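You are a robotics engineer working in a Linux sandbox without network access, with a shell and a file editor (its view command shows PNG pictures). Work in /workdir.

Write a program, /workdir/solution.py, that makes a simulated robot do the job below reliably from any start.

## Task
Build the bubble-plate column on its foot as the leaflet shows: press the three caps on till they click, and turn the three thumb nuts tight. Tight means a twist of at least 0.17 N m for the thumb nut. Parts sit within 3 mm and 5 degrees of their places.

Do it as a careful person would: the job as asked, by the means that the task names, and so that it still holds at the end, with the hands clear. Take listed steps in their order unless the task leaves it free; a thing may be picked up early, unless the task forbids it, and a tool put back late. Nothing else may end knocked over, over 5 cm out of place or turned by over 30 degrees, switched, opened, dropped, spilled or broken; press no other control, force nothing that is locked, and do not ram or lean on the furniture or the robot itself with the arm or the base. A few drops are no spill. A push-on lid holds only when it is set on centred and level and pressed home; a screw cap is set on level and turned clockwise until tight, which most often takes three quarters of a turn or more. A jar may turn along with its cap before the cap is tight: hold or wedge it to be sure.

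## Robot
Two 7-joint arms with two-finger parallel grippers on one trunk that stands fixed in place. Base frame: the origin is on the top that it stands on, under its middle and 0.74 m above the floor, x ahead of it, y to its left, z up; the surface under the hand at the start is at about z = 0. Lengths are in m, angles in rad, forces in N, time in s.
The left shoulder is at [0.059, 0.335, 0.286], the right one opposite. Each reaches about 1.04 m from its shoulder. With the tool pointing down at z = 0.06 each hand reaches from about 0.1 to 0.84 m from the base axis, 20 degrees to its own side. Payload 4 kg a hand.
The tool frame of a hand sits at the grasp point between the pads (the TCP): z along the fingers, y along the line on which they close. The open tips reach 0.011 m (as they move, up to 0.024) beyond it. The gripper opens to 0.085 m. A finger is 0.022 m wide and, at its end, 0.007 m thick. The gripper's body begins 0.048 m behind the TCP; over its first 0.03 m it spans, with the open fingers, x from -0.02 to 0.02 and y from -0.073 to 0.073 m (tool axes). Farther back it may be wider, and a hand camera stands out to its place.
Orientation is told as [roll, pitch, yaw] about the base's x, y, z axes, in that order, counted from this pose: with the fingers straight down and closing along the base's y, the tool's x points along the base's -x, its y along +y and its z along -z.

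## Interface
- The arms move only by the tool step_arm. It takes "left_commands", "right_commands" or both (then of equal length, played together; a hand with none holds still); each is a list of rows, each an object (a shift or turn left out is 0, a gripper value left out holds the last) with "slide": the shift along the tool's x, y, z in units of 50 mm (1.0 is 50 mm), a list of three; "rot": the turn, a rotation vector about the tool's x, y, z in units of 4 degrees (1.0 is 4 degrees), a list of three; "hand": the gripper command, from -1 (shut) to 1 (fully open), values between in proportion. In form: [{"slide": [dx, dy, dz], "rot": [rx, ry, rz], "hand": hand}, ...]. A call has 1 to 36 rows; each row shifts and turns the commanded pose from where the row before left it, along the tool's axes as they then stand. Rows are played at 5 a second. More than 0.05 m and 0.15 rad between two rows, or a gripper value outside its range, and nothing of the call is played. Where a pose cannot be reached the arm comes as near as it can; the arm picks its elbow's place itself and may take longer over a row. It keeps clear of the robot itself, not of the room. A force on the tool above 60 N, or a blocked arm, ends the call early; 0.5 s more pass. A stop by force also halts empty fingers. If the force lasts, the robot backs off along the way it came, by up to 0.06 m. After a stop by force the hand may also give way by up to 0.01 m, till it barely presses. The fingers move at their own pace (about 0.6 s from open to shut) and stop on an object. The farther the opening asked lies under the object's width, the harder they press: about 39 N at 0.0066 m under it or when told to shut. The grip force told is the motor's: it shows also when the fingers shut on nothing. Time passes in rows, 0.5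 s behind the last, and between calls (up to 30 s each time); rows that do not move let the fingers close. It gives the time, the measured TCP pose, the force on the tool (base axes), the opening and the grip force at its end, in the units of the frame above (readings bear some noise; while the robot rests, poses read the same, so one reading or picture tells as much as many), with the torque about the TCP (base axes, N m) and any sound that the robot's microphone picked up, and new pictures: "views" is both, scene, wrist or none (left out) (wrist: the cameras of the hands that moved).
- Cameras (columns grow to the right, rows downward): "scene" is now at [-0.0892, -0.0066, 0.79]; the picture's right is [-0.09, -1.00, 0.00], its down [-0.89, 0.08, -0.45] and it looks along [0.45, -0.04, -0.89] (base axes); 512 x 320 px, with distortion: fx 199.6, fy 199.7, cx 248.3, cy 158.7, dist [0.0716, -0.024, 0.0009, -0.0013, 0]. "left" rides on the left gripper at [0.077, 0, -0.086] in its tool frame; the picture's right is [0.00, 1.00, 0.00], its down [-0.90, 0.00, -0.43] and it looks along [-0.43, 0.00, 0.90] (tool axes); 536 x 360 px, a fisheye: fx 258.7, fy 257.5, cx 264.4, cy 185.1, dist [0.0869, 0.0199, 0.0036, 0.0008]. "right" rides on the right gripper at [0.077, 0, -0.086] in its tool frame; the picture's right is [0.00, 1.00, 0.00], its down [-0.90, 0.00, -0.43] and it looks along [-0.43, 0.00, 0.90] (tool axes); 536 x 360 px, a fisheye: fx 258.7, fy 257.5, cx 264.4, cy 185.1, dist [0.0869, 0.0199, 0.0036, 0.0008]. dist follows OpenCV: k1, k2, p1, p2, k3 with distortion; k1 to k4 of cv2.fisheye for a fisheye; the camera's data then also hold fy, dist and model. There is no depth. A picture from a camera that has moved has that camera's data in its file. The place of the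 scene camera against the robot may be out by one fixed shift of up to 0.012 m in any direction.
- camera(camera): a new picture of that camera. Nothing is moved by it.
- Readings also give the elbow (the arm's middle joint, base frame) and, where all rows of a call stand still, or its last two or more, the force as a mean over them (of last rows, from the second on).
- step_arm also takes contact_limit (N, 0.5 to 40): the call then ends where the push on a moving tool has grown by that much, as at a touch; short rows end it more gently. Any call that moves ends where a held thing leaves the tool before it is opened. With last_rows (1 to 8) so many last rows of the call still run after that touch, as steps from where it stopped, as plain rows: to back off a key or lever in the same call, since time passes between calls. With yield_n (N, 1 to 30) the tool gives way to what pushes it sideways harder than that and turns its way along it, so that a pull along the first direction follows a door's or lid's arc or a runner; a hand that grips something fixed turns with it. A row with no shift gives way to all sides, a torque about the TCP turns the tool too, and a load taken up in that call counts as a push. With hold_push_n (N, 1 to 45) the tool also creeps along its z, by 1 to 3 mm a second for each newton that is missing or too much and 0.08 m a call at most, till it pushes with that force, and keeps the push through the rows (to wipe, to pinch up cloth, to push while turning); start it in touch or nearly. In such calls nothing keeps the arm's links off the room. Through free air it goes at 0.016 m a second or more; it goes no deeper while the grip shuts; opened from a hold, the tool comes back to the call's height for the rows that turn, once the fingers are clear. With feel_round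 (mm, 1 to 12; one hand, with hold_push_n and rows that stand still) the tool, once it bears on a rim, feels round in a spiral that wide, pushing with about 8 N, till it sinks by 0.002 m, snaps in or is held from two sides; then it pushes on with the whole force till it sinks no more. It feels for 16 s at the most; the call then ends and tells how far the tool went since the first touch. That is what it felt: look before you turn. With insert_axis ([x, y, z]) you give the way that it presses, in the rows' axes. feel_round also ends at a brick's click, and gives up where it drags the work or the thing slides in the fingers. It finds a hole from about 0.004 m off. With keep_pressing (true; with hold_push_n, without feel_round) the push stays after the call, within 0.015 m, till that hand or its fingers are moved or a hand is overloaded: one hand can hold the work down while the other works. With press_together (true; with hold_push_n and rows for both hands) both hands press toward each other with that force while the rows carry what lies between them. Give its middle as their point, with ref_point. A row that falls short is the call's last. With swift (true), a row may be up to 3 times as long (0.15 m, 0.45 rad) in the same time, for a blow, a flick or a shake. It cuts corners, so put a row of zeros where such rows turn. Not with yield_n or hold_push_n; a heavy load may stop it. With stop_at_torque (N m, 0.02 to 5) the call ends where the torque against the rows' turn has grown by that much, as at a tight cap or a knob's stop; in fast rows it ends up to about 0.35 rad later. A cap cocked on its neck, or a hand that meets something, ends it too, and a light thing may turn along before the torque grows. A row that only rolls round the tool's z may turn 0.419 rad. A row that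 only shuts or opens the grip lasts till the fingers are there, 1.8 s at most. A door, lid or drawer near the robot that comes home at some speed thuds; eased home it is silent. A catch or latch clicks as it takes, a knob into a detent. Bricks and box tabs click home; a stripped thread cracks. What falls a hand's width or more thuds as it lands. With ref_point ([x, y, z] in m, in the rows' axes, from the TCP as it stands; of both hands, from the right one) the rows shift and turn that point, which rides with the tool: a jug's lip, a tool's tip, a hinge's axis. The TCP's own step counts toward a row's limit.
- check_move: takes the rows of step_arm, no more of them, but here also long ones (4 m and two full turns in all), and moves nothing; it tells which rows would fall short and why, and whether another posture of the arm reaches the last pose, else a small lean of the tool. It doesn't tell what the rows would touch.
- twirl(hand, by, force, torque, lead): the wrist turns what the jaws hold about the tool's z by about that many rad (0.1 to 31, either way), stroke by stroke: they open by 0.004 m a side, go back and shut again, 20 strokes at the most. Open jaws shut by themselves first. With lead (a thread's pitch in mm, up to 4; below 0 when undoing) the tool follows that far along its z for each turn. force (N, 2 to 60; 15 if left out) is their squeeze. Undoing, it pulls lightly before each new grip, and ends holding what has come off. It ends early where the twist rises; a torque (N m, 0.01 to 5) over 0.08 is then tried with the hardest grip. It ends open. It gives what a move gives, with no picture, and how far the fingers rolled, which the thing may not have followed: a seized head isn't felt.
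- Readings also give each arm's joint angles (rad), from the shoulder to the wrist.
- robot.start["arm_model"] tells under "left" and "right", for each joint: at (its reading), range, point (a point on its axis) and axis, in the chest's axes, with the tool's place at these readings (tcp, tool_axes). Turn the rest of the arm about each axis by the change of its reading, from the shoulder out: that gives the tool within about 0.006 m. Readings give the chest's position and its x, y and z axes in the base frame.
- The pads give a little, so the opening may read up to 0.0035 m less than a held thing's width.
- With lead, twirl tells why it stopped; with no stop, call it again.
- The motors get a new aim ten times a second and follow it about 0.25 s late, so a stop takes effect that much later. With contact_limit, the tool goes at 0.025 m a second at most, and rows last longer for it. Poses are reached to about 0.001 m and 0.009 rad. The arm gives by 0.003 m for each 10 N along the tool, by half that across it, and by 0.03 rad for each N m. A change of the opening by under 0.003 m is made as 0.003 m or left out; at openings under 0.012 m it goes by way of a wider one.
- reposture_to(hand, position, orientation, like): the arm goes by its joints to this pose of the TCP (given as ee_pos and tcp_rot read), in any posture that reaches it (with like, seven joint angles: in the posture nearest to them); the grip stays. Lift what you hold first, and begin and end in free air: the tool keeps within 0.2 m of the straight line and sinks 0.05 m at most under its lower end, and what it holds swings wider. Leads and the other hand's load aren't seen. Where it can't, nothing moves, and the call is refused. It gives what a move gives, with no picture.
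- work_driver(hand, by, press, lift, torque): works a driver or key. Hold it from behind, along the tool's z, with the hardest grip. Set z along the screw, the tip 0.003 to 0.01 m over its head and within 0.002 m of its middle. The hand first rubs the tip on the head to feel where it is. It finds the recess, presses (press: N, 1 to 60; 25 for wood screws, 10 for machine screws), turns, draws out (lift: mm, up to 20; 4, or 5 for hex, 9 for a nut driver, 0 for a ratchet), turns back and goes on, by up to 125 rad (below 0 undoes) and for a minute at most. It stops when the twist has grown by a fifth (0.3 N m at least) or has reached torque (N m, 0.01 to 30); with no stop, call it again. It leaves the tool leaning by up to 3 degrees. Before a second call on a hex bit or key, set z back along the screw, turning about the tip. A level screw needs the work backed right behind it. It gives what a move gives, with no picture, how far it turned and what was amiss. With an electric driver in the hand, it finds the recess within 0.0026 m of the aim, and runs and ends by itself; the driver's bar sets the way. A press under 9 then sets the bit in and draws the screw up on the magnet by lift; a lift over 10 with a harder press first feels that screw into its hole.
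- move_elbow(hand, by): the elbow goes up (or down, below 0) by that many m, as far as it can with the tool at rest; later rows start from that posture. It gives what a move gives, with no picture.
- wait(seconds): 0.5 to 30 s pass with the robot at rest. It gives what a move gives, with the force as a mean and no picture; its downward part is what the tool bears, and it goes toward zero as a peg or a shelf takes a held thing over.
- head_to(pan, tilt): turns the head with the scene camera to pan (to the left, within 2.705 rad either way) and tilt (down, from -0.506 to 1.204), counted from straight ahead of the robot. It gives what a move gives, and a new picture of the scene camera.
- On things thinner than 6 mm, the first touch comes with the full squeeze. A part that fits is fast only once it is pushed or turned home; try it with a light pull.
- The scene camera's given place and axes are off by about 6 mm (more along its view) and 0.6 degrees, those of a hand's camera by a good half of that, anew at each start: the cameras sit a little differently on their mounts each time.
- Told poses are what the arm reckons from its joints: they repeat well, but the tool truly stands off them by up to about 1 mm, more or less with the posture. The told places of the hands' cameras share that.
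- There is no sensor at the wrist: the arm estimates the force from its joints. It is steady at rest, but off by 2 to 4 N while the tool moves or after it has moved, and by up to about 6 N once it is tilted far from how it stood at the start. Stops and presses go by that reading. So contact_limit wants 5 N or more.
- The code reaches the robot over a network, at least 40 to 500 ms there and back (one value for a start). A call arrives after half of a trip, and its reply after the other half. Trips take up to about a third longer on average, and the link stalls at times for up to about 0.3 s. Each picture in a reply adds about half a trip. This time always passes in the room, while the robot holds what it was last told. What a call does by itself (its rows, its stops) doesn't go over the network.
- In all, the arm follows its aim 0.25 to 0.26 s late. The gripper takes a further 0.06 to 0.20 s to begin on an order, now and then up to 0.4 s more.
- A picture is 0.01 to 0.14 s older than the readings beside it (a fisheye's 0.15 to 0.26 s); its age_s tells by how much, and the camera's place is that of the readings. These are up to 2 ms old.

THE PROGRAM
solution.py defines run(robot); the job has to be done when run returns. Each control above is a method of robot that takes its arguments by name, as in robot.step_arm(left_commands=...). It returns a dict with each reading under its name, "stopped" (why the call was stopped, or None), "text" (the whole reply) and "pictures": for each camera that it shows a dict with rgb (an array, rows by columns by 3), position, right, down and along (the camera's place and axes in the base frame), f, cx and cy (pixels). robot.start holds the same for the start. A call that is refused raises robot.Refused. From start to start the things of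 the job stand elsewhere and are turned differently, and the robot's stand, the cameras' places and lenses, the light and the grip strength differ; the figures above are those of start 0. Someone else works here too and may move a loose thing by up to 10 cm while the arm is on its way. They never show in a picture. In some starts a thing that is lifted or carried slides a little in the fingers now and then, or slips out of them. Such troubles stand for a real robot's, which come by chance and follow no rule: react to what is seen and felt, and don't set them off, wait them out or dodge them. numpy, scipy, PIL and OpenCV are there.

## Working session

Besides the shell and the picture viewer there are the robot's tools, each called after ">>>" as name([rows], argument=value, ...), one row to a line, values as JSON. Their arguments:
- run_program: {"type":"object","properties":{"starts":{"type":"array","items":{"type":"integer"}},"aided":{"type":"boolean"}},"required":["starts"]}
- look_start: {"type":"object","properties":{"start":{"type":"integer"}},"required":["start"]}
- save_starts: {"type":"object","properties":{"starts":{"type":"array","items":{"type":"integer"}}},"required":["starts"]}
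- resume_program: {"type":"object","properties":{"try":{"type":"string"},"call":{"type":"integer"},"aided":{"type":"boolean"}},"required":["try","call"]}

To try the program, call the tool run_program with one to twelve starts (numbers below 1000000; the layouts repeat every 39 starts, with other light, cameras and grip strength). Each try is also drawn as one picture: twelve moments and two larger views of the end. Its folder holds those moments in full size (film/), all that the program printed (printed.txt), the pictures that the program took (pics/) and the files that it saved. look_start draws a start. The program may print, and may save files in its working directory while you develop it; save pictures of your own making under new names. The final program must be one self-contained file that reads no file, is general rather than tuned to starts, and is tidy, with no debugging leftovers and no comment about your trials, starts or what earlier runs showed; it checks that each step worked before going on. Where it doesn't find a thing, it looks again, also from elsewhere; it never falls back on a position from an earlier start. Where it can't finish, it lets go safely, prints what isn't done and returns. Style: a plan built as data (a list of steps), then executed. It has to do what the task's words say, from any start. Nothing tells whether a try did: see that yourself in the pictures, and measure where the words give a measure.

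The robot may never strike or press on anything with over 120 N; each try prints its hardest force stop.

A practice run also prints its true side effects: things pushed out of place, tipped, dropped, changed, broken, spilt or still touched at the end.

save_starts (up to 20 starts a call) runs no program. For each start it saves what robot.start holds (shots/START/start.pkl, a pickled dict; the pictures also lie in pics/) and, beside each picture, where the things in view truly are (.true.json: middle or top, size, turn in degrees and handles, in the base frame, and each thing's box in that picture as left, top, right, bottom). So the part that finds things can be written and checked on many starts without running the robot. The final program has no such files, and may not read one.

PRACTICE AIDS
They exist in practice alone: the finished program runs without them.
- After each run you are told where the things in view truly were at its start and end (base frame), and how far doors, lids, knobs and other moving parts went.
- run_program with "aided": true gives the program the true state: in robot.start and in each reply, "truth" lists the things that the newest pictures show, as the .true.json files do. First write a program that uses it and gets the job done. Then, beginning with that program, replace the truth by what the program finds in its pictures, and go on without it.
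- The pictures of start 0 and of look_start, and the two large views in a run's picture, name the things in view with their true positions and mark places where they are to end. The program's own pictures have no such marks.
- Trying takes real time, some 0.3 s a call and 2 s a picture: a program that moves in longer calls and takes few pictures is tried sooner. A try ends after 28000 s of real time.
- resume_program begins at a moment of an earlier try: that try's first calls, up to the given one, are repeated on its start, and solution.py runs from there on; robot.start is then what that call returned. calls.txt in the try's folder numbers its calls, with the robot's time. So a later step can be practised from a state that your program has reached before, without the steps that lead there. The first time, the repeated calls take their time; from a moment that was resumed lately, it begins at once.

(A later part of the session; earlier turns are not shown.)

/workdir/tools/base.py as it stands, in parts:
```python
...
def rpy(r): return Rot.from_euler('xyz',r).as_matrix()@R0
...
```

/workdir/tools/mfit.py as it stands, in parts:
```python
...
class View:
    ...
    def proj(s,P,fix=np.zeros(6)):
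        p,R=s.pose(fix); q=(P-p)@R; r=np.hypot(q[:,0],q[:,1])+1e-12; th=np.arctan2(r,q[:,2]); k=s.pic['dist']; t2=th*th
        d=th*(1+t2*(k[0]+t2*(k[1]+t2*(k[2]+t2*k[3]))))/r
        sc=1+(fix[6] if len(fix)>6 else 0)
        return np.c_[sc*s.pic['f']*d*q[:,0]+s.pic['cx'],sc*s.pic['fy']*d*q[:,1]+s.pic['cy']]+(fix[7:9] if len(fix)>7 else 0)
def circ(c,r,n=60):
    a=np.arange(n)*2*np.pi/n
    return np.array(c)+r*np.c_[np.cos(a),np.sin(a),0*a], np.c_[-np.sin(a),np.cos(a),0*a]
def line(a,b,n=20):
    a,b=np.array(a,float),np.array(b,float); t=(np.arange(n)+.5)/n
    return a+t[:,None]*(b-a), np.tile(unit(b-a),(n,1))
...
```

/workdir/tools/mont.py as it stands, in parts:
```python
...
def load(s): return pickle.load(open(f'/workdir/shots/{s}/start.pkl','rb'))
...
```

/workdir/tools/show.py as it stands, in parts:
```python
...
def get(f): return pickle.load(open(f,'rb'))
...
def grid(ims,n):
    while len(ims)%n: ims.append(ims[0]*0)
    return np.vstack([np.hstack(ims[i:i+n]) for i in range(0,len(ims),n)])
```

```bash
cd /workdir; ls; ls tools runs; cat tools/base.py; cat tools/tab.py; cat tools/show.py
```

```text
pics
runs
shots
solution.py
start0
tools
v
runs:
002_start1
004_start0
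005_start25
006_start25
007_start25
008_start25

tools:
base.py
fix25.pkl
m2.py
m3.py
m4.py
m_foot.py
mfit.py
mont.py
show.py
tab.py
import numpy as np, cv2, pickle
from scipy.spatial.transform import Rotation as Rot
R0=np.diag([-1.,1.,-1.])
CAMP=np.array([0.077,0,-0.086])
CAMR=np.array([[0,1,0],[-0.9025,0,-0.4307],[-0.4307,0,0.9025]]).T
def rpy(r): return Rot.from_euler('xyz',r).as_matrix()@R0
def unit(v): v=np.array(v,float); return v/np.linalg.norm(v)
class Bot:
    def __init__(s,robot):
        s.r=robot; s.last=robot.start; s.n=0
    def pose(s,h): return np.array(s.last[h+'_ee_pos']),rpy(s.last[h+'_tcp_rot'])
    def rows(s,h,p,R,step=0.04,ang=0.13,hand=None,frm=None):
        p0,Ra=frm or s.pose(h)
        rv=Rot.from_matrix(Ra.T@R).as_rotvec()
        n=max(1,int(np.ceil(max(np.linalg.norm(p-p0)/step,np.linalg.norm(rv)/ang))))
        out=[]
        for i in range(n):
            Ri=Ra@Rot.from_rotvec(rv*i/n).as_matrix()
            row={'slide':(Ri.T@(p-p0)/n/0.05).tolist(),'rot':(rv/n/np.radians(4)).tolist()}
            if hand is not None: row['hand']=hand
            out.append(row)
        return out
    def step(s,h,rows,**k):
        for i in range(0,len(rows),36):
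            s.last=s.r.step_arm(**{h+'_commands':rows[i:i+36]},**k)
            if s.last['stopped']: print('STOP',s.last['text']); break
        return s.last
    def go(s,h,p,R,step=0.04,hand=None,**k):
        p=np.array(p,float)
        r=s.step(h,s.rows(h,p,R,step,hand=hand),**k)
        q,Q=s.pose(h)
        print('go',h,p.round(4),'err mm',((q-p)*1000).round(1),'rot',np.degrees(Rot.from_matrix(Q@R.T).as_rotvec()).round(2),'F',r[h+'_contact_force'],'t',r['time_s'])
        return r
    def shot(s,h,name):
        r=s.r.camera(camera=h); p=r['pictures'][h]
        pickle.dump({'pic':p,'truth':r.get('truth'),'pose':s.pose(h) if h!='scene' else None,'last':{k:v for k,v in s.last.items() if k!='pictures'},'reply':{k:v for k,v in r.items() if k!='pictures'}},open(name+'.pkl','wb'))
        return r
    def look(s,h,eye,target,up_hint):
        z=unit(np.array(target)-eye); y=unit(np.array(up_hint)-z*(z@np.array(up_hint))); x=np.cross(y,z)
        R=np.array([x,y,z]).T@CAMR.T
        return s.go(h,np.array(eye)-R@CAMP,R)
import json,glob,pickle,numpy as np
def things(s):
    T=[]
    for c in ('scene','left','right'):
        for t in json.load(open(f'/workdir/shots/{s}/pics/000_{c}.true.json'))['things']:
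            if not any(u['name']==t['name'] and np.allclose(u['centre'],t['centre'],atol=2e-3) for u in T): T.append(t)
    return T
if __name__=='__main__':
  for s in range(20):
    print('---',s)
    for t in sorted(things(s),key=lambda t:t['name']):
        print('  ',t['name'],t['centre'],t['size'],t['yaw'],t['tilt'],t['foot_top_z'], {k:v for k,v in t.items() if k not in ('name','centre','size','yaw','tilt','foot_top_z','box')} or '')
import pickle,cv2,numpy as np,sys
def get(f): return pickle.load(open(f,'rb'))
def crop(f,z=4,w=200,h=160):
    p=get(f)['pic']; im=p['rgb'][:,:,::-1]
    x,y=int(p['cx']),int(p['cy'])
    return cv2.resize(im[y-h//2:y+h//2,x-w//2:x+w//2][::-1,::-1],None,fx=z,fy=z,interpolation=cv2.INTER_CUBIC)
def grid(ims,n):
    while len(ims)%n: ims.append(ims[0]*0)
    return np.vstack([np.hstack(ims[i:i+n]) for i in range(0,len(ims),n)])
```

```bash
cd /workdir; cat tools/mfit.py; cat tools/m_foot.py; cat /tmp/body.py; ls runs/008_start25
```

```text
import numpy as np, cv2, pickle
from scipy.spatial.transform import Rotation as Rot
from scipy.optimize import least_squares
from scipy.ndimage import gaussian_filter1d
from base import *
np.set_printoptions(precision=4,suppress=True,linewidth=200)
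class View:
    def __init__(s,f,mode='cam'):
        d=pickle.load(open(f,'rb')) if isinstance(f,str) else f
        p=s.pic=d['pic']; s.img=p['rgb'].astype(np.float32); s.d=d
        C=np.array([p['right'],p['down'],p['along']]).T
        s.R=Rot.from_matrix(C).as_matrix(); s.p=np.array(p['position'],float)
        if mode=='tool':
            t,R=d['pose']; s.R=R@Rot.from_matrix(CAMR).as_matrix(); s.p=t+R@CAMP
    def pose(s,fix): return s.p+s.R@fix[:3], s.R@Rot.from_rotvec(fix[3:6]).as_matrix()
    def proj(s,P,fix=np.zeros(6)):
        p,R=s.pose(fix); q=(P-p)@R; r=np.hypot(q[:,0],q[:,1])+1e-12; th=np.arctan2(r,q[:,2]); k=s.pic['dist']; t2=th*th
        d=th*(1+t2*(k[0]+t2*(k[1]+t2*(k[2]+t2*k[3]))))/r
        sc=1+(fix[6] if len(fix)>6 else 0)
        return np.c_[sc*s.pic['f']*d*q[:,0]+s.pic['cx'],sc*s.pic['fy']*d*q[:,1]+s.pic['cy']]+(fix[7:9] if len(fix)>7 else 0)
def circ(c,r,n=60):
    a=np.arange(n)*2*np.pi/n
    return np.array(c)+r*np.c_[np.cos(a),np.sin(a),0*a], np.c_[-np.sin(a),np.cos(a),0*a]
def line(a,b,n=20):
    a,b=np.array(a,float),np.array(b,float); t=(np.arange(n)+.5)/n
    return a+t[:,None]*(b-a), np.tile(unit(b-a),(n,1))
def sil(c,r,z0,z1,eye,n=10):
    d=np.array(eye[:2])-c[:2]; L=np.linalg.norm(d); a=np.arctan2(d[1],d[0]); b=np.arccos(min(1,r/L))
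    o=[line([c[0]+r*np.cos(a+s*b),c[1]+r*np.sin(a+s*b),z0],[c[0]+r*np.cos(a+s*b),c[1]+r*np.sin(a+s*b),z1],n) for s in (1,-1)]
    return cat(o)
def cat(o): return np.vstack([a for a,b in o]),np.vstack([b for a,b in o])
def hidden(P,eye,tubes):
    H=np.zeros(len(P),bool); d=eye-P; d/=np.linalg.norm(d,axis=1)[:,None]
    t=np.arange(0.0012,0.16,0.0008); Q=P[:,None]+d[:,None]*t[None,:,None]
    for x,y,r0,r1,z0,z1 in tubes:
        r=np.hypot(Q[...,0]-x,Q[...,1]-y)
        H|=((r>r0+2e-4*(r0>0))&(r<r1-2e-4)&(Q[...,2]>z0)&(Q[...,2]<z1)).any(1)
    return H
def search(img,uv,nrm,w):
    s=np.arange(-w-2,w+2.01,0.25); tg=np.c_[-nrm[:,1],nrm[:,0]]
    pr=0
    for o in (-0.8,0,0.8):
        q=(uv[:,None]+nrm[:,None]*s[None,:,None]+o*tg[:,None]).astype(np.float32)
        pr=pr+cv2.remap(img,q[...,0],q[...,1],cv2.INTER_CUBIC)/3
    g=np.linalg.norm(gaussian_filter1d(pr,2.4,axis=1,order=1),axis=2)*4
    pk=(g[:,1:-1]>g[:,:-2])&(g[:,1:-1]>=g[:,2:])&(np.abs(s[1:-1])<=w)
    sc=pk*g[:,1:-1]*np.exp(-0.5*(s[1:-1]/w)**2); i=sc.argmax(1)+1; k=np.arange(len(uv))
    a,b,c=g[k,i-1],g[k,i],g[k,i+1]
    off=s[i]+0.25*0.5*(a-c)/np.minimum(a-2*b+c,-1e-6)
    return off,np.where(sc.max(1)>0,b,0)
def fingers(uv):
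    return (uv[:,1]>205)&((np.abs(uv[:,0]-264)>72))|(uv[:,1]>330)|(uv[:,0]<5)|(uv[:,0]>530)|(uv[:,1]<5)
def fit(views,model,P0,free,ws=(8,5,3,2,1.5),gmin=3,draw=None,prior={},quiet=False):
    P={k:np.array(v,float) for k,v in P0.items()}
    def pack(): return np.concatenate([np.ravel(P[k]) for k in free])
    def unpack(x):
        Q=dict(P); i=0
        for k in free:
            n=P[k].size; Q[k]=x[i:i+n].reshape(P[k].shape); i+=n
        return Q
    for w in ws:
        obs=[]
        for vi,v in enumerate(views):
            e=v.pose(P['fix'])[0]; (X,T),tubes=model(P,e,vi)
            uv=v.proj(X,P['fix']); t=v.proj(X+T*1e-4,P['fix'])-uv; t/=np.linalg.norm(t,axis=1)[:,None]; n=np.c_[t[:,1],-t[:,0]]
            off,g=search(v.img,uv,n,w); ok=~hidden(X,e,tubes)&(g>gmin)&~fingers(uv)
            obs.append((ok,uv[ok]+n[ok]*off[ok,None],n[ok],e))
        def res(x,pri=True):
            Q=unpack(x); r=[]
            for vi,(v,(ok,m,n,e)) in enumerate(zip(views,obs)):
                X=model(Q,e,vi)[0][0][ok]; r.append(((v.proj(X,Q['fix'])-m)*n).sum(1))
            if pri:
                for k,sg in prior.items(): r.append(np.ravel((Q[k]-np.array(P0[k]))/sg))
            return np.concatenate(r)
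        x=pack(); r0=res(x); J=np.array([(res(x+1e-6*e)-r0)/1e-6 for e in np.eye(len(x))]).T
        nd=sum(len(o[1]) for o in obs); dx=np.zeros(len(x))
        for it in range(8):
            r=r0+J@dx; W=1/(1+(r/max(0.25,w/5*(2 if it<3 else 1)))**2); W[nd:]=10
            dx=np.linalg.solve(J.T@(J*W[:,None])+1e-3*np.eye(len(x)),-J.T@(W*r0))
        x=x+dx; P=unpack(x)
    r=res(x,False); P['mad']=np.median(np.abs(r)); quiet or print('n',len(r),'mad',np.median(np.abs(r)).round(3))
    for k in free: quiet or print('  ',k,np.round(P[k]*1000,2))
    if draw:
        ims=[]
        for vi,(v,(ok,m,n,e)) in enumerate(zip(views,obs)):
            uv=v.proj(model(P,e,vi)[0][0][ok],P['fix']); c=((uv.min(0)+uv.max(0))/2); z=600/(np.ptp(uv,axis=0).max()+16)
            M=np.array([[z,0,300-z*c[0]],[0,z,300-z*c[1]]]); im=cv2.warpAffine(v.pic['rgb'][:,:,::-1],M,(600,600),flags=cv2.INTER_CUBIC)
            for a,b,nn in zip(uv,m,n):
                q=(a*z+M[:,2]); cv2.circle(im,(int(q[0]*16),int(q[1]*16)),20,(0,255,0) if abs((a-b)@nn)<0.5 else (255,0,255),-1,cv2.LINE_AA,4)
            ims.append(im[::-1,::-1])
        from show import grid
        cv2.imwrite(draw,grid(ims,3))
    return P
from mfit import *
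def foot(P,e,vi):
    c=P['c']; o=[]; a=P['yaw']; 
    C=lambda z:[c[0],c[1],z]
    o.append(circ(C(P['zr']),P['ro'],120)); o.append(circ(C(P['zr']),P['ri'],80))
    tubes=[(c[0],c[1],P['ri'],P['ro'],P['zr']-0.008,P['zr']),(c[0],c[1],P['ri'],P['ri']+0.005,0.008,P['zr'])]
    k=[np.array(C(P['zb']))+P['hb']*2**.5*np.array([np.cos(a+np.pi/4+i*np.pi/2),np.sin(a+np.pi/4+i*np.pi/2),0]) for i in range(4)]
    for i in range(4): o.append(line(k[i],k[(i+1)%4],30))
    for i in range(3):
        q=c+P['rods'][i]
        o.append(sil(q,P['rr'],P['zr']+0.004,0.115,e,20)); o.append(sil(q,P['rt'],0.122,0.132,e,8)); tubes.append((q[0],q[1],0,0.003,P['zr'],P['zt']-0.0005))
        o.append(circ([q[0],q[1],P['zt']],P['rtop'],12))
    return cat(o),tubes
P0=dict(fix=np.zeros(6),c=[0.34,0],yaw=0,zr=0.048,ro=0.062,ri=0.033,zb=0.008,hb=0.069,rr=0.003,rt=0.003,zt=0.136,rtop=0.0025,rods=[[0.053*np.cos(a),0.053*np.sin(a)] for a in np.arange(3)*2*np.pi/3])
if __name__=='__main__':
  for mode in ('tool','cam'):
    V=[View(f'/workdir/runs/005_start25/foot{i}.pkl',mode) for i in range(6)]
    P=fit(V,foot,P0,['fix','c','yaw','zr','ro','ri','hb'],prior={'fix':0.01})
    P=fit(V,foot,P,['fix','c','yaw','zr','ro','ri','hb','zb','rr','rt','rods','zt'],ws=(3,2,1.5,1.5),draw='/workdir/v/a.png',prior={'fix':0.01,'rr':0.0003,'rt':0.0003})
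def Rz(a): return Rot.from_euler('z',a,degrees=True).as_matrix()
def run(robot):
    b=Bot(robot)
    def shot(n):
        b.last=robot.wait(seconds=0.5); b.shot('left',n)
    b.go('right',[0.35,-0.15,0.25],Rz(90)@R0)
    b.go('right',[0.35,-0.15,0.25],Rz(180)@R0)
    b.go('left',[0.35,0.15,0.3],Rz(80)@R0)
    b.go('left',[0.35,0.15,0.3],Rz(180)@R0)
    b.go('left',[0.35,0.15,0.3],Rz(270)@R0)
    def side(eye,t):
        v=unit(np.array(t)-eye); b.look('left',np.array(eye),t,[0,0,1])
    side([0.35,0.17,0.38],[0.35,-0.15,0.3])
    for yaw in (180,270):
        b.go('right',[0.35,-0.15,0.25],Rz(yaw)@R0)
        for w in (1,0.2,-0.5):
            b.step('right',[{'hand':w}]); print(w,b.last['right_grip_width']); shot(f'g{yaw}_{w}')
    b.go('right',[0.35,-0.45,0.3],Rz(200)@R0)
    b.go('left',[0.3,0.1,0.25],Rz(200)@R0)
    side([0.35,0.1,0.3],[0.0,0.0,0.12]); shot('post0')
    side([0.3,0.25,0.3],[0.0,0.0,0.12]); shot('post1')
    side([0.45,0.2,0.3],[0.06,0.33,0.12]); shot('post2')
    b.go('left',[0.3,0.1,0.25],Rz(200)@R0)
    for w in (1,0.8,0.6,0.4,0.2,0,-0.2,-0.4,-0.6,-0.8,-1,-0.8,-0.6,-0.55,-0.5,-0.4):
        b.step('left',[{'hand':w}]); print(w,b.last['left_grip_width'],b.last['left_grasp_force'],b.last['time_s']); shot(f'f{w}')
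calls.txt
f-0.2.pkl
f-0.4.pkl
f-0.5.pkl
f-0.55.pkl
f-0.6.pkl
f-0.8.pkl
f-1.pkl
f0.2.pkl
f0.4.pkl
f0.6.pkl
f0.8.pkl
f0.pkl
f1.pkl
film
film.png
g180_-0.5.pkl
g180_0.2.pkl
g180_1.pkl
g270_-0.5.pkl
g270_0.2.pkl
g270_1.pkl
pics
post0.pkl
post1.pkl
post2.pkl
printed.txt
solution.py
```

```bash
cd /workdir; cat runs/008_start25/printed.txt | tail -30; cat > /tmp/a.py <<'E'
import sys; sys.path.insert(0,'/workdir/tools')
from show import *
R='/workdir/runs/008_start25/'
ims=[get(R+f+'.pkl')['pic']['rgb'][::-1,::-1,::-1] for f in ['g180_1','g180_0.2','g180_-0.5','g270_1','g270_0.2','g270_-0.5','post0','post1','post2']]
cv2.imwrite('/workdir/v/a.png',grid(ims,3))
ims=[get(R+'f%s.pkl'%f)['pic']['rgb'][:,:,::-1] for f in ['1','0.6','0.2','0','-0.2','-0.4','-0.6','-0.8','-1']]
cv2.imwrite('/workdir/v/b.png',grid(ims,3))
E
python /tmp/a.py
```

```text
go right [ 0.35 -0.15  0.25] err mm [ 0.3  0.1 -0.3] rot [ 0.23 -0.   -0.21] F [-0.3, -1.1, 0.4] t 18.4
1 0.0851
0.2 0.0511
-0.5 0.0213
go right [ 0.35 -0.15  0.25] err mm [0.1 0.1 0.2] rot [-0.11 -0.17  0.22] F [0.5, -1.1, 1.7] t 27.9
1 0.0851
0.2 0.0511
-0.5 0.0213
go right [ 0.35 -0.45  0.3 ] err mm [ 0.3 -0.3 -0.3] rot [ 0.11  0.04 -0.08] F [-0.1, -0.6, -0.2] t 37.4
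go left [0.3  0.1  0.25] err mm [ 0.6 -0.1 -0.3] rot [ 0.04 -0.11  0.2 ] F [-0.6, -0.2, 1.6] t 40.4
go left [0.2407 0.0688 0.28  ] err mm [-0.2 -0.4  0.3] rot [-0.2  -0.13 -0.09] F [-0.1, -0.6, 0.0] t 42.2
go left [0.2123 0.1769 0.2831] err mm [-1.3  0.  -0.1] rot [ 0.02 -0.03 -0.01] F [-1.4, -3.3, 1.4] t 44.8
go left [0.3414 0.2362 0.2853] err mm [0.1 0.2 0.1] rot [-0.01 -0.04  0.12] F [1.3, -1.3, -1.4] t 48.1
go left [0.3  0.1  0.25] err mm [-0.1  0.  -0.2] rot [0.05 0.02 0.2 ] F [0.6, -1.3, 1.9] t 51.4
1 0.0851 0.1 52.1
0.8 0.0764 0.1 54.2
0.6 0.0684 0.1 56.4
0.4 0.0593 0.2 58.5
0.2 0.0511 0.0 60.5
0 0.0424 0.1 62.7
-0.2 0.0344 0.1 64.8
-0.4 0.0253 0.0 66.9
-0.6 0.0173 0.1 69.0
-0.8 0.0084 0.1 71.1
-1 0.0 34.0 73.2
-0.8 0.008 0.0 75.8
-0.6 0.0167 0.0 77.9
-0.55 0.0199 0.2 80.3
-0.5 0.0199 0.1 82.2
-0.4 0.026 0.1 84.3
```

View /workdir/v/a.png

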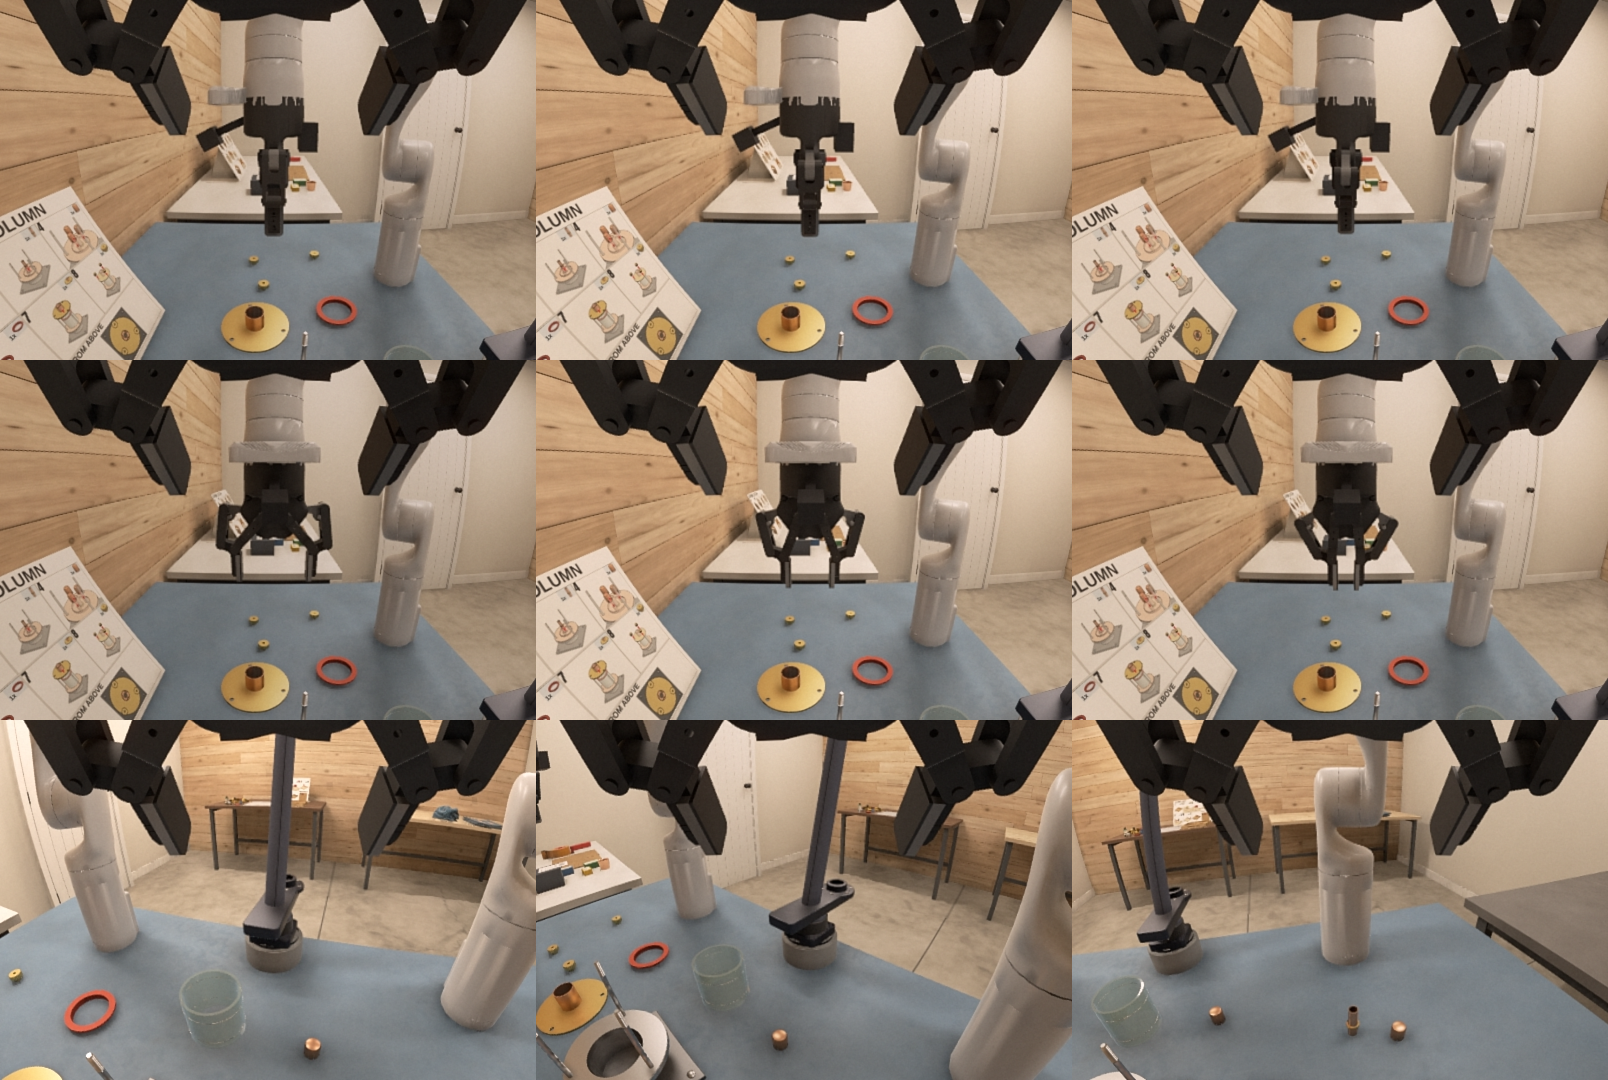

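View /workdir/v/b.png

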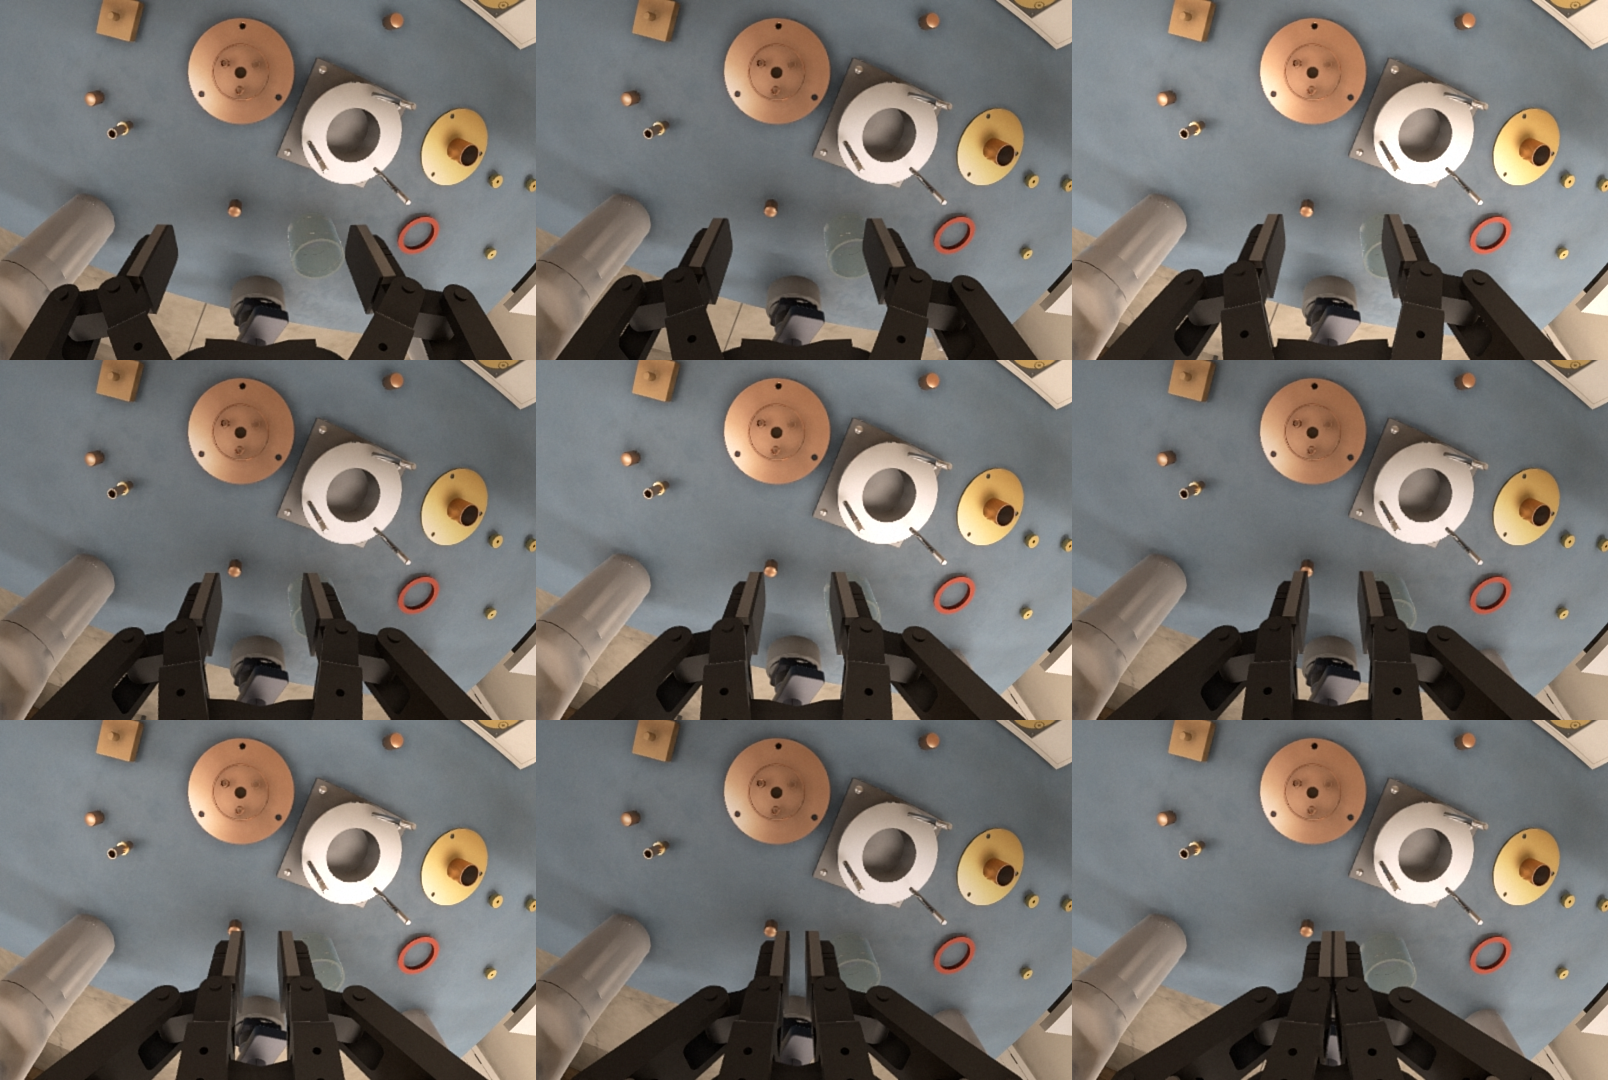

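```bash
cd /workdir; cat > /tmp/a.py <<'E'
import sys; sys.path.insert(0,'/workdir/tools')
from mfit import *
from show import grid
fx=pickle.load(open('/workdir/tools/fix25.pkl','rb')); print(fx)
fix=fx['left'] if isinstance(fx,dict) else fx
R='/workdir/runs/008_start25/'
ims=[]
for f,ax in (('g180_1',0),('g180_-0.5',0),('g270_1',1),('g270_-0.5',1)):
    v=View(R+f+'.pkl','tool'); L=v.d['last']; t=np.array(L['right_ee_pos']); Q=rpy(L['right_tcp_rot'])
    z=5; c=v.proj((t+Q@[0,0,-0.07])[None],fix)[0]; M=np.array([[z,0,400-z*c[0]],[0,z,550-z*c[1]]])
    im=cv2.warpAffine((np.clip((v.img/255)**0.55,0,1)*255).astype(np.uint8)[:,:,::-1],M,(800,1100),flags=cv2.INTER_CUBIC)
    im=np.ascontiguousarray(im[::-1,::-1])
    for a in np.arange(-0.1,0.101,0.01):
        for b in np.arange(-0.2,0.031,0.01):
            P=np.zeros(3); P[ax]=a; P[2]=b
            q=v.proj((t+Q@P)[None],fix)[0]*z+M[:,2]; q=(799-int(q[0]),1099-int(q[1]))
            big=round(a*100)%5==0 and round(b*100)%5==0
            cv2.circle(im,q,3 if big else 1,(0,255,0) if big else (0,0,255),-1)
            if big: cv2.putText(im,'%d,%d'%(round(a*1000),round(b*1000)),q,0,0.4,(0,255,255))
    ims.append(im)
cv2.imwrite('/workdir/v/a.png',grid(ims[:2],2));cv2.imwrite('/workdir/v/b.png',grid(ims[2:],2))
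E
python /tmp/a.py
```

```text
{'left': array([ 0.0005,  0.0007, -0.0014, -0.0004,  0.0022, -0.001 , -0.0047, -1.7861, -0.566 ]), 'right': array([-0.0052, -0.001 , -0.0002,  0.0021, -0.0009, -0.0029, -0.0019, -0.7253, -0.1486])}
```

View /workdir/v/a.png

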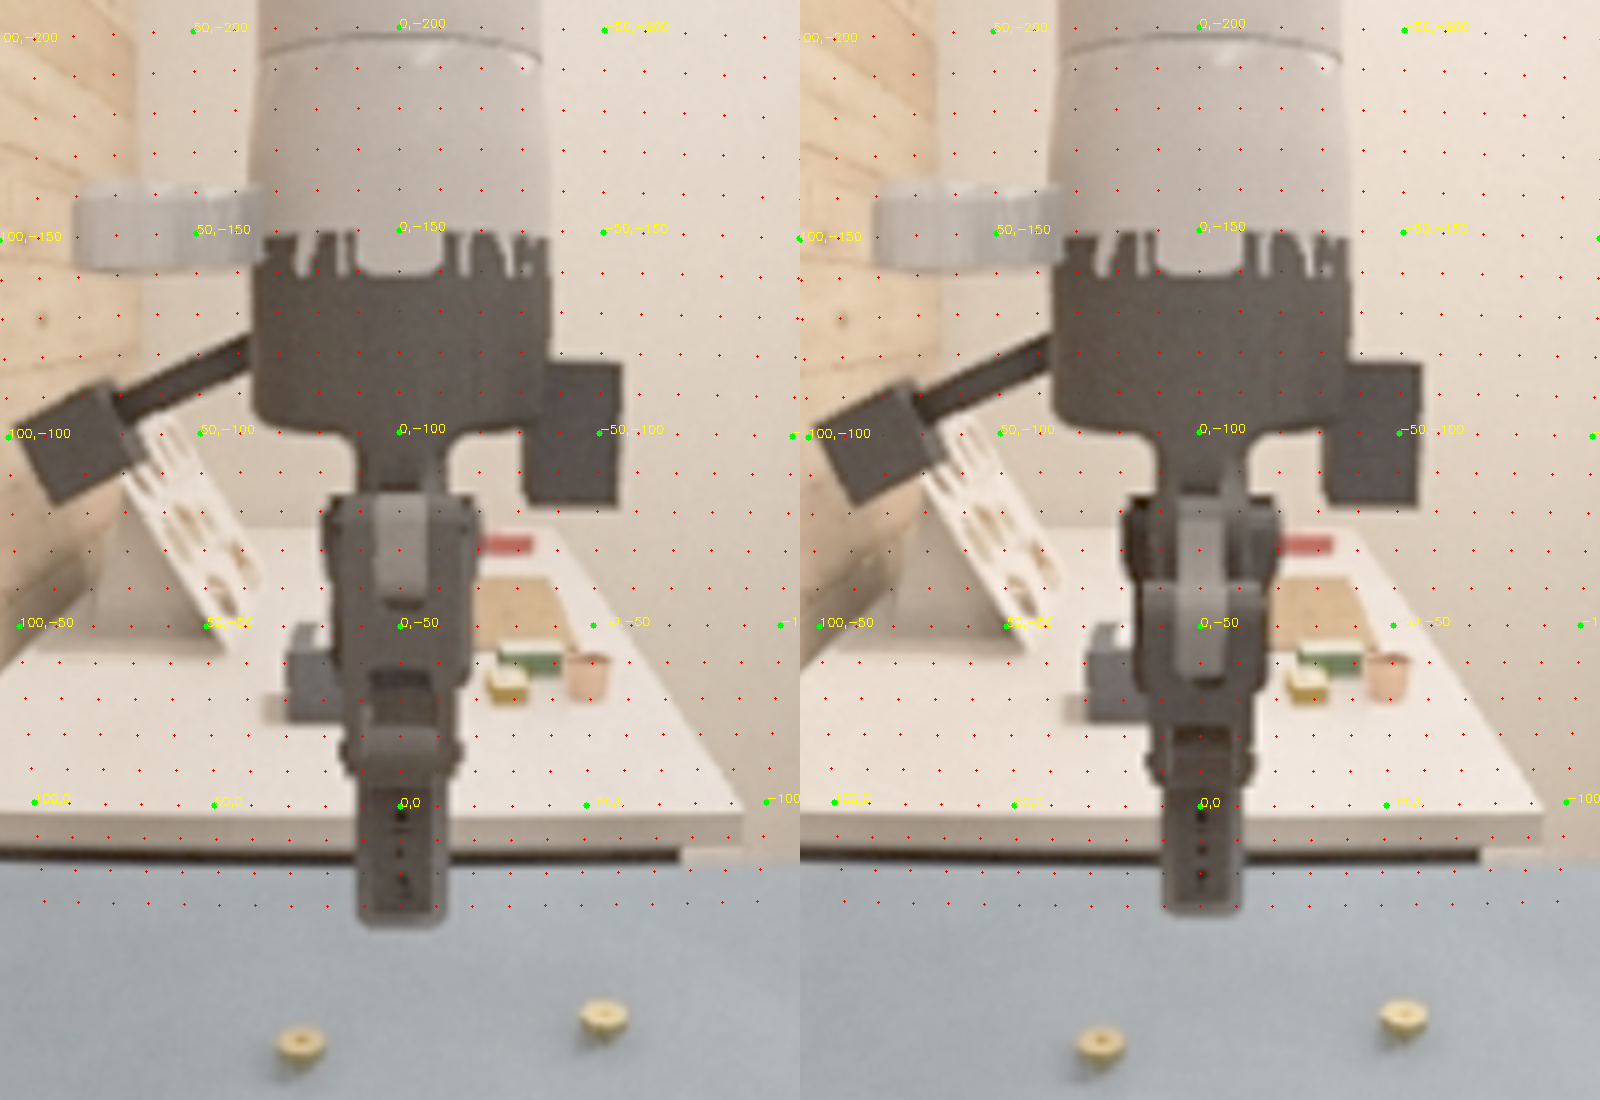

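View /workdir/v/b.png

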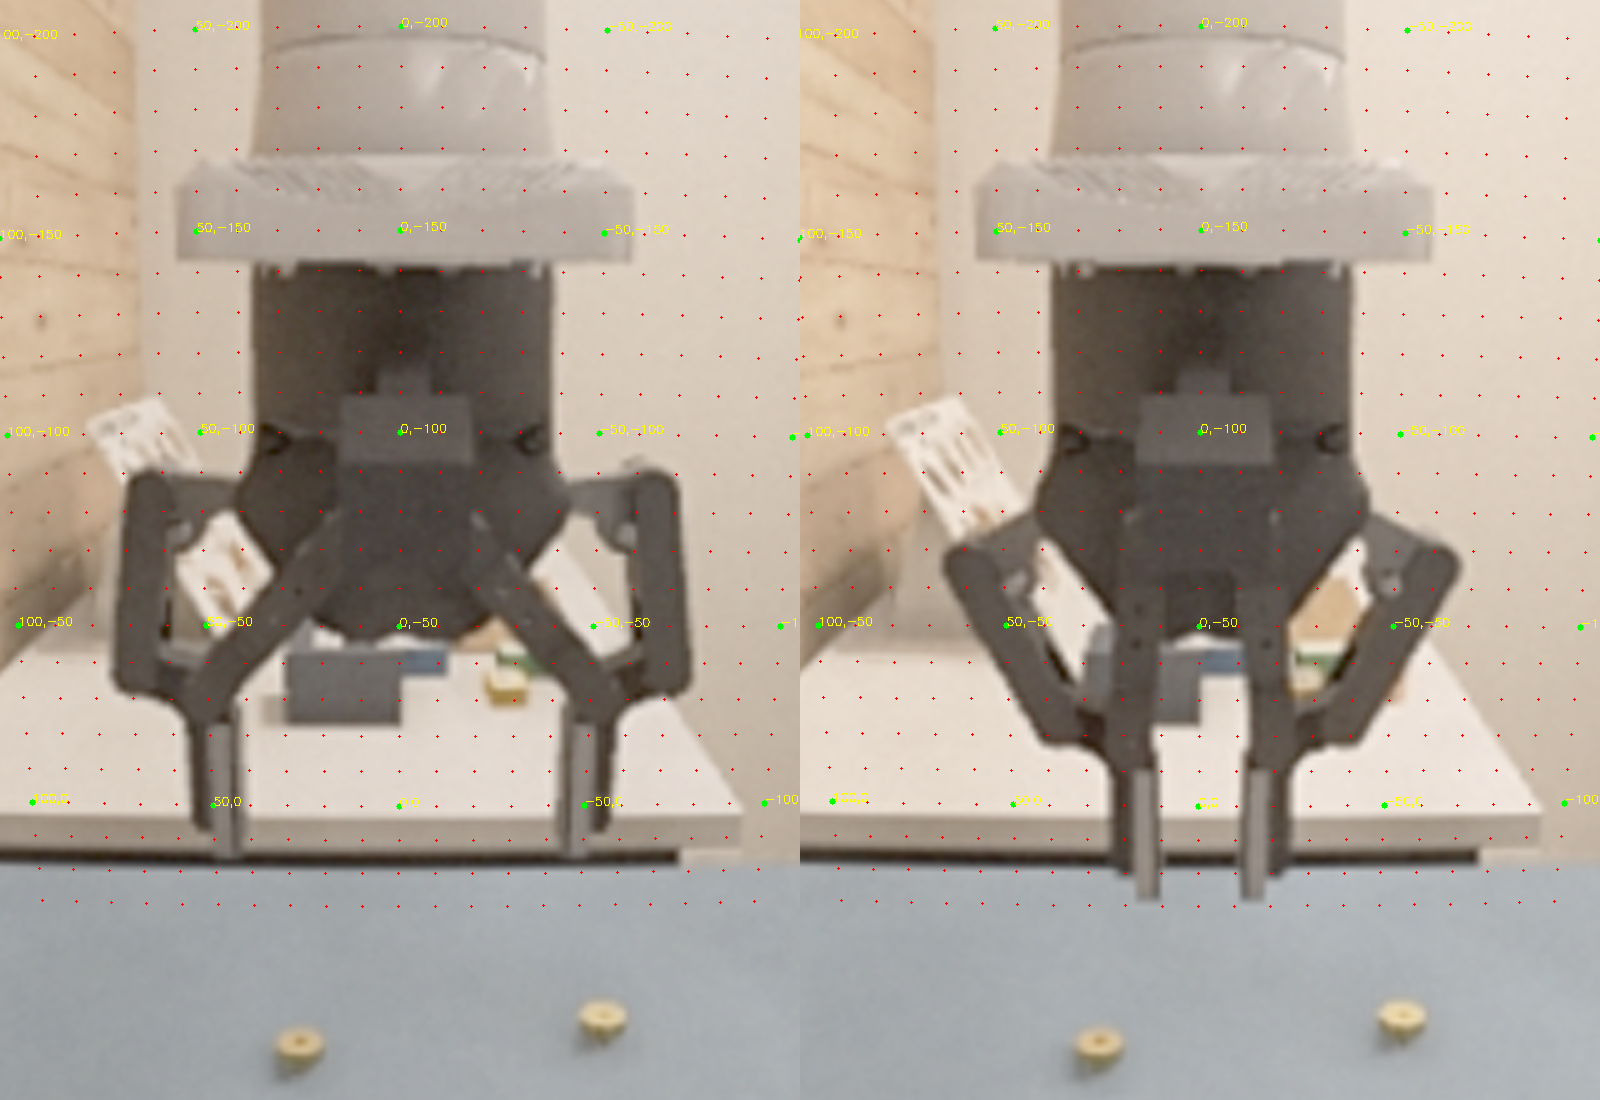

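```bash
cd /workdir; cat > /tmp/a.py <<'E'
import sys; sys.path.insert(0,'/workdir/tools')
from mfit import *
from show import grid
fix=pickle.load(open('/workdir/tools/fix25.pkl','rb'))['left']
R='/workdir/runs/008_start25/'
ims=[]
def box(a,b):
    o=[]
    for i in range(3):
        for s in (0,1):
            for t in (0,1):
                p=np.zeros(3);q=np.zeros(3); j,k=(i+1)%3,(i+2)%3
                p[i]=a[i];q[i]=b[i]; p[j]=q[j]=(a,b)[s][j]; p[k]=q[k]=(a,b)[t][k]; o.append(line(p,q,30)[0])
    return np.vstack(o)
for f in ('post0','post1','post2','f1'):
    v=View(R+f+'.pkl','tool')
    z=3.5; c=v.proj(np.array([[0,0,0.08 if f!='f1' else 0]]),fix)[0]; M=np.array([[z,0,350-z*c[0]],[0,z,300-z*c[1]]])
    im=cv2.warpAffine((np.clip((v.img/255)**0.6,0,1)*255).astype(np.uint8)[:,:,::-1],M,(700,600),flags=cv2.INTER_CUBIC)
    im=np.ascontiguousarray(im[::-1,::-1])
    P=np.vstack([circ([0,0,0],0.048)[0],circ([0,0,0.04],0.048)[0],box([-0.1,-0.03,0.085],[0.08,0.03,0.11]),line([-0.03,0,0.1],[-0.03,0,0.5],50)[0],circ([0.059,0.335,0],0.047)[0],circ([0.059,0.335,0.15],0.047)[0]])
    for q in v.proj(P,fix)*z+M[:,2]: cv2.circle(im,(699-int(q[0]),599-int(q[1])),1,(0,255,0),-1)
    ims.append(im)
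cv2.imwrite('/workdir/v/a.png',grid(ims,2))
E
python /tmp/a.py
```

```text
(no output)
```

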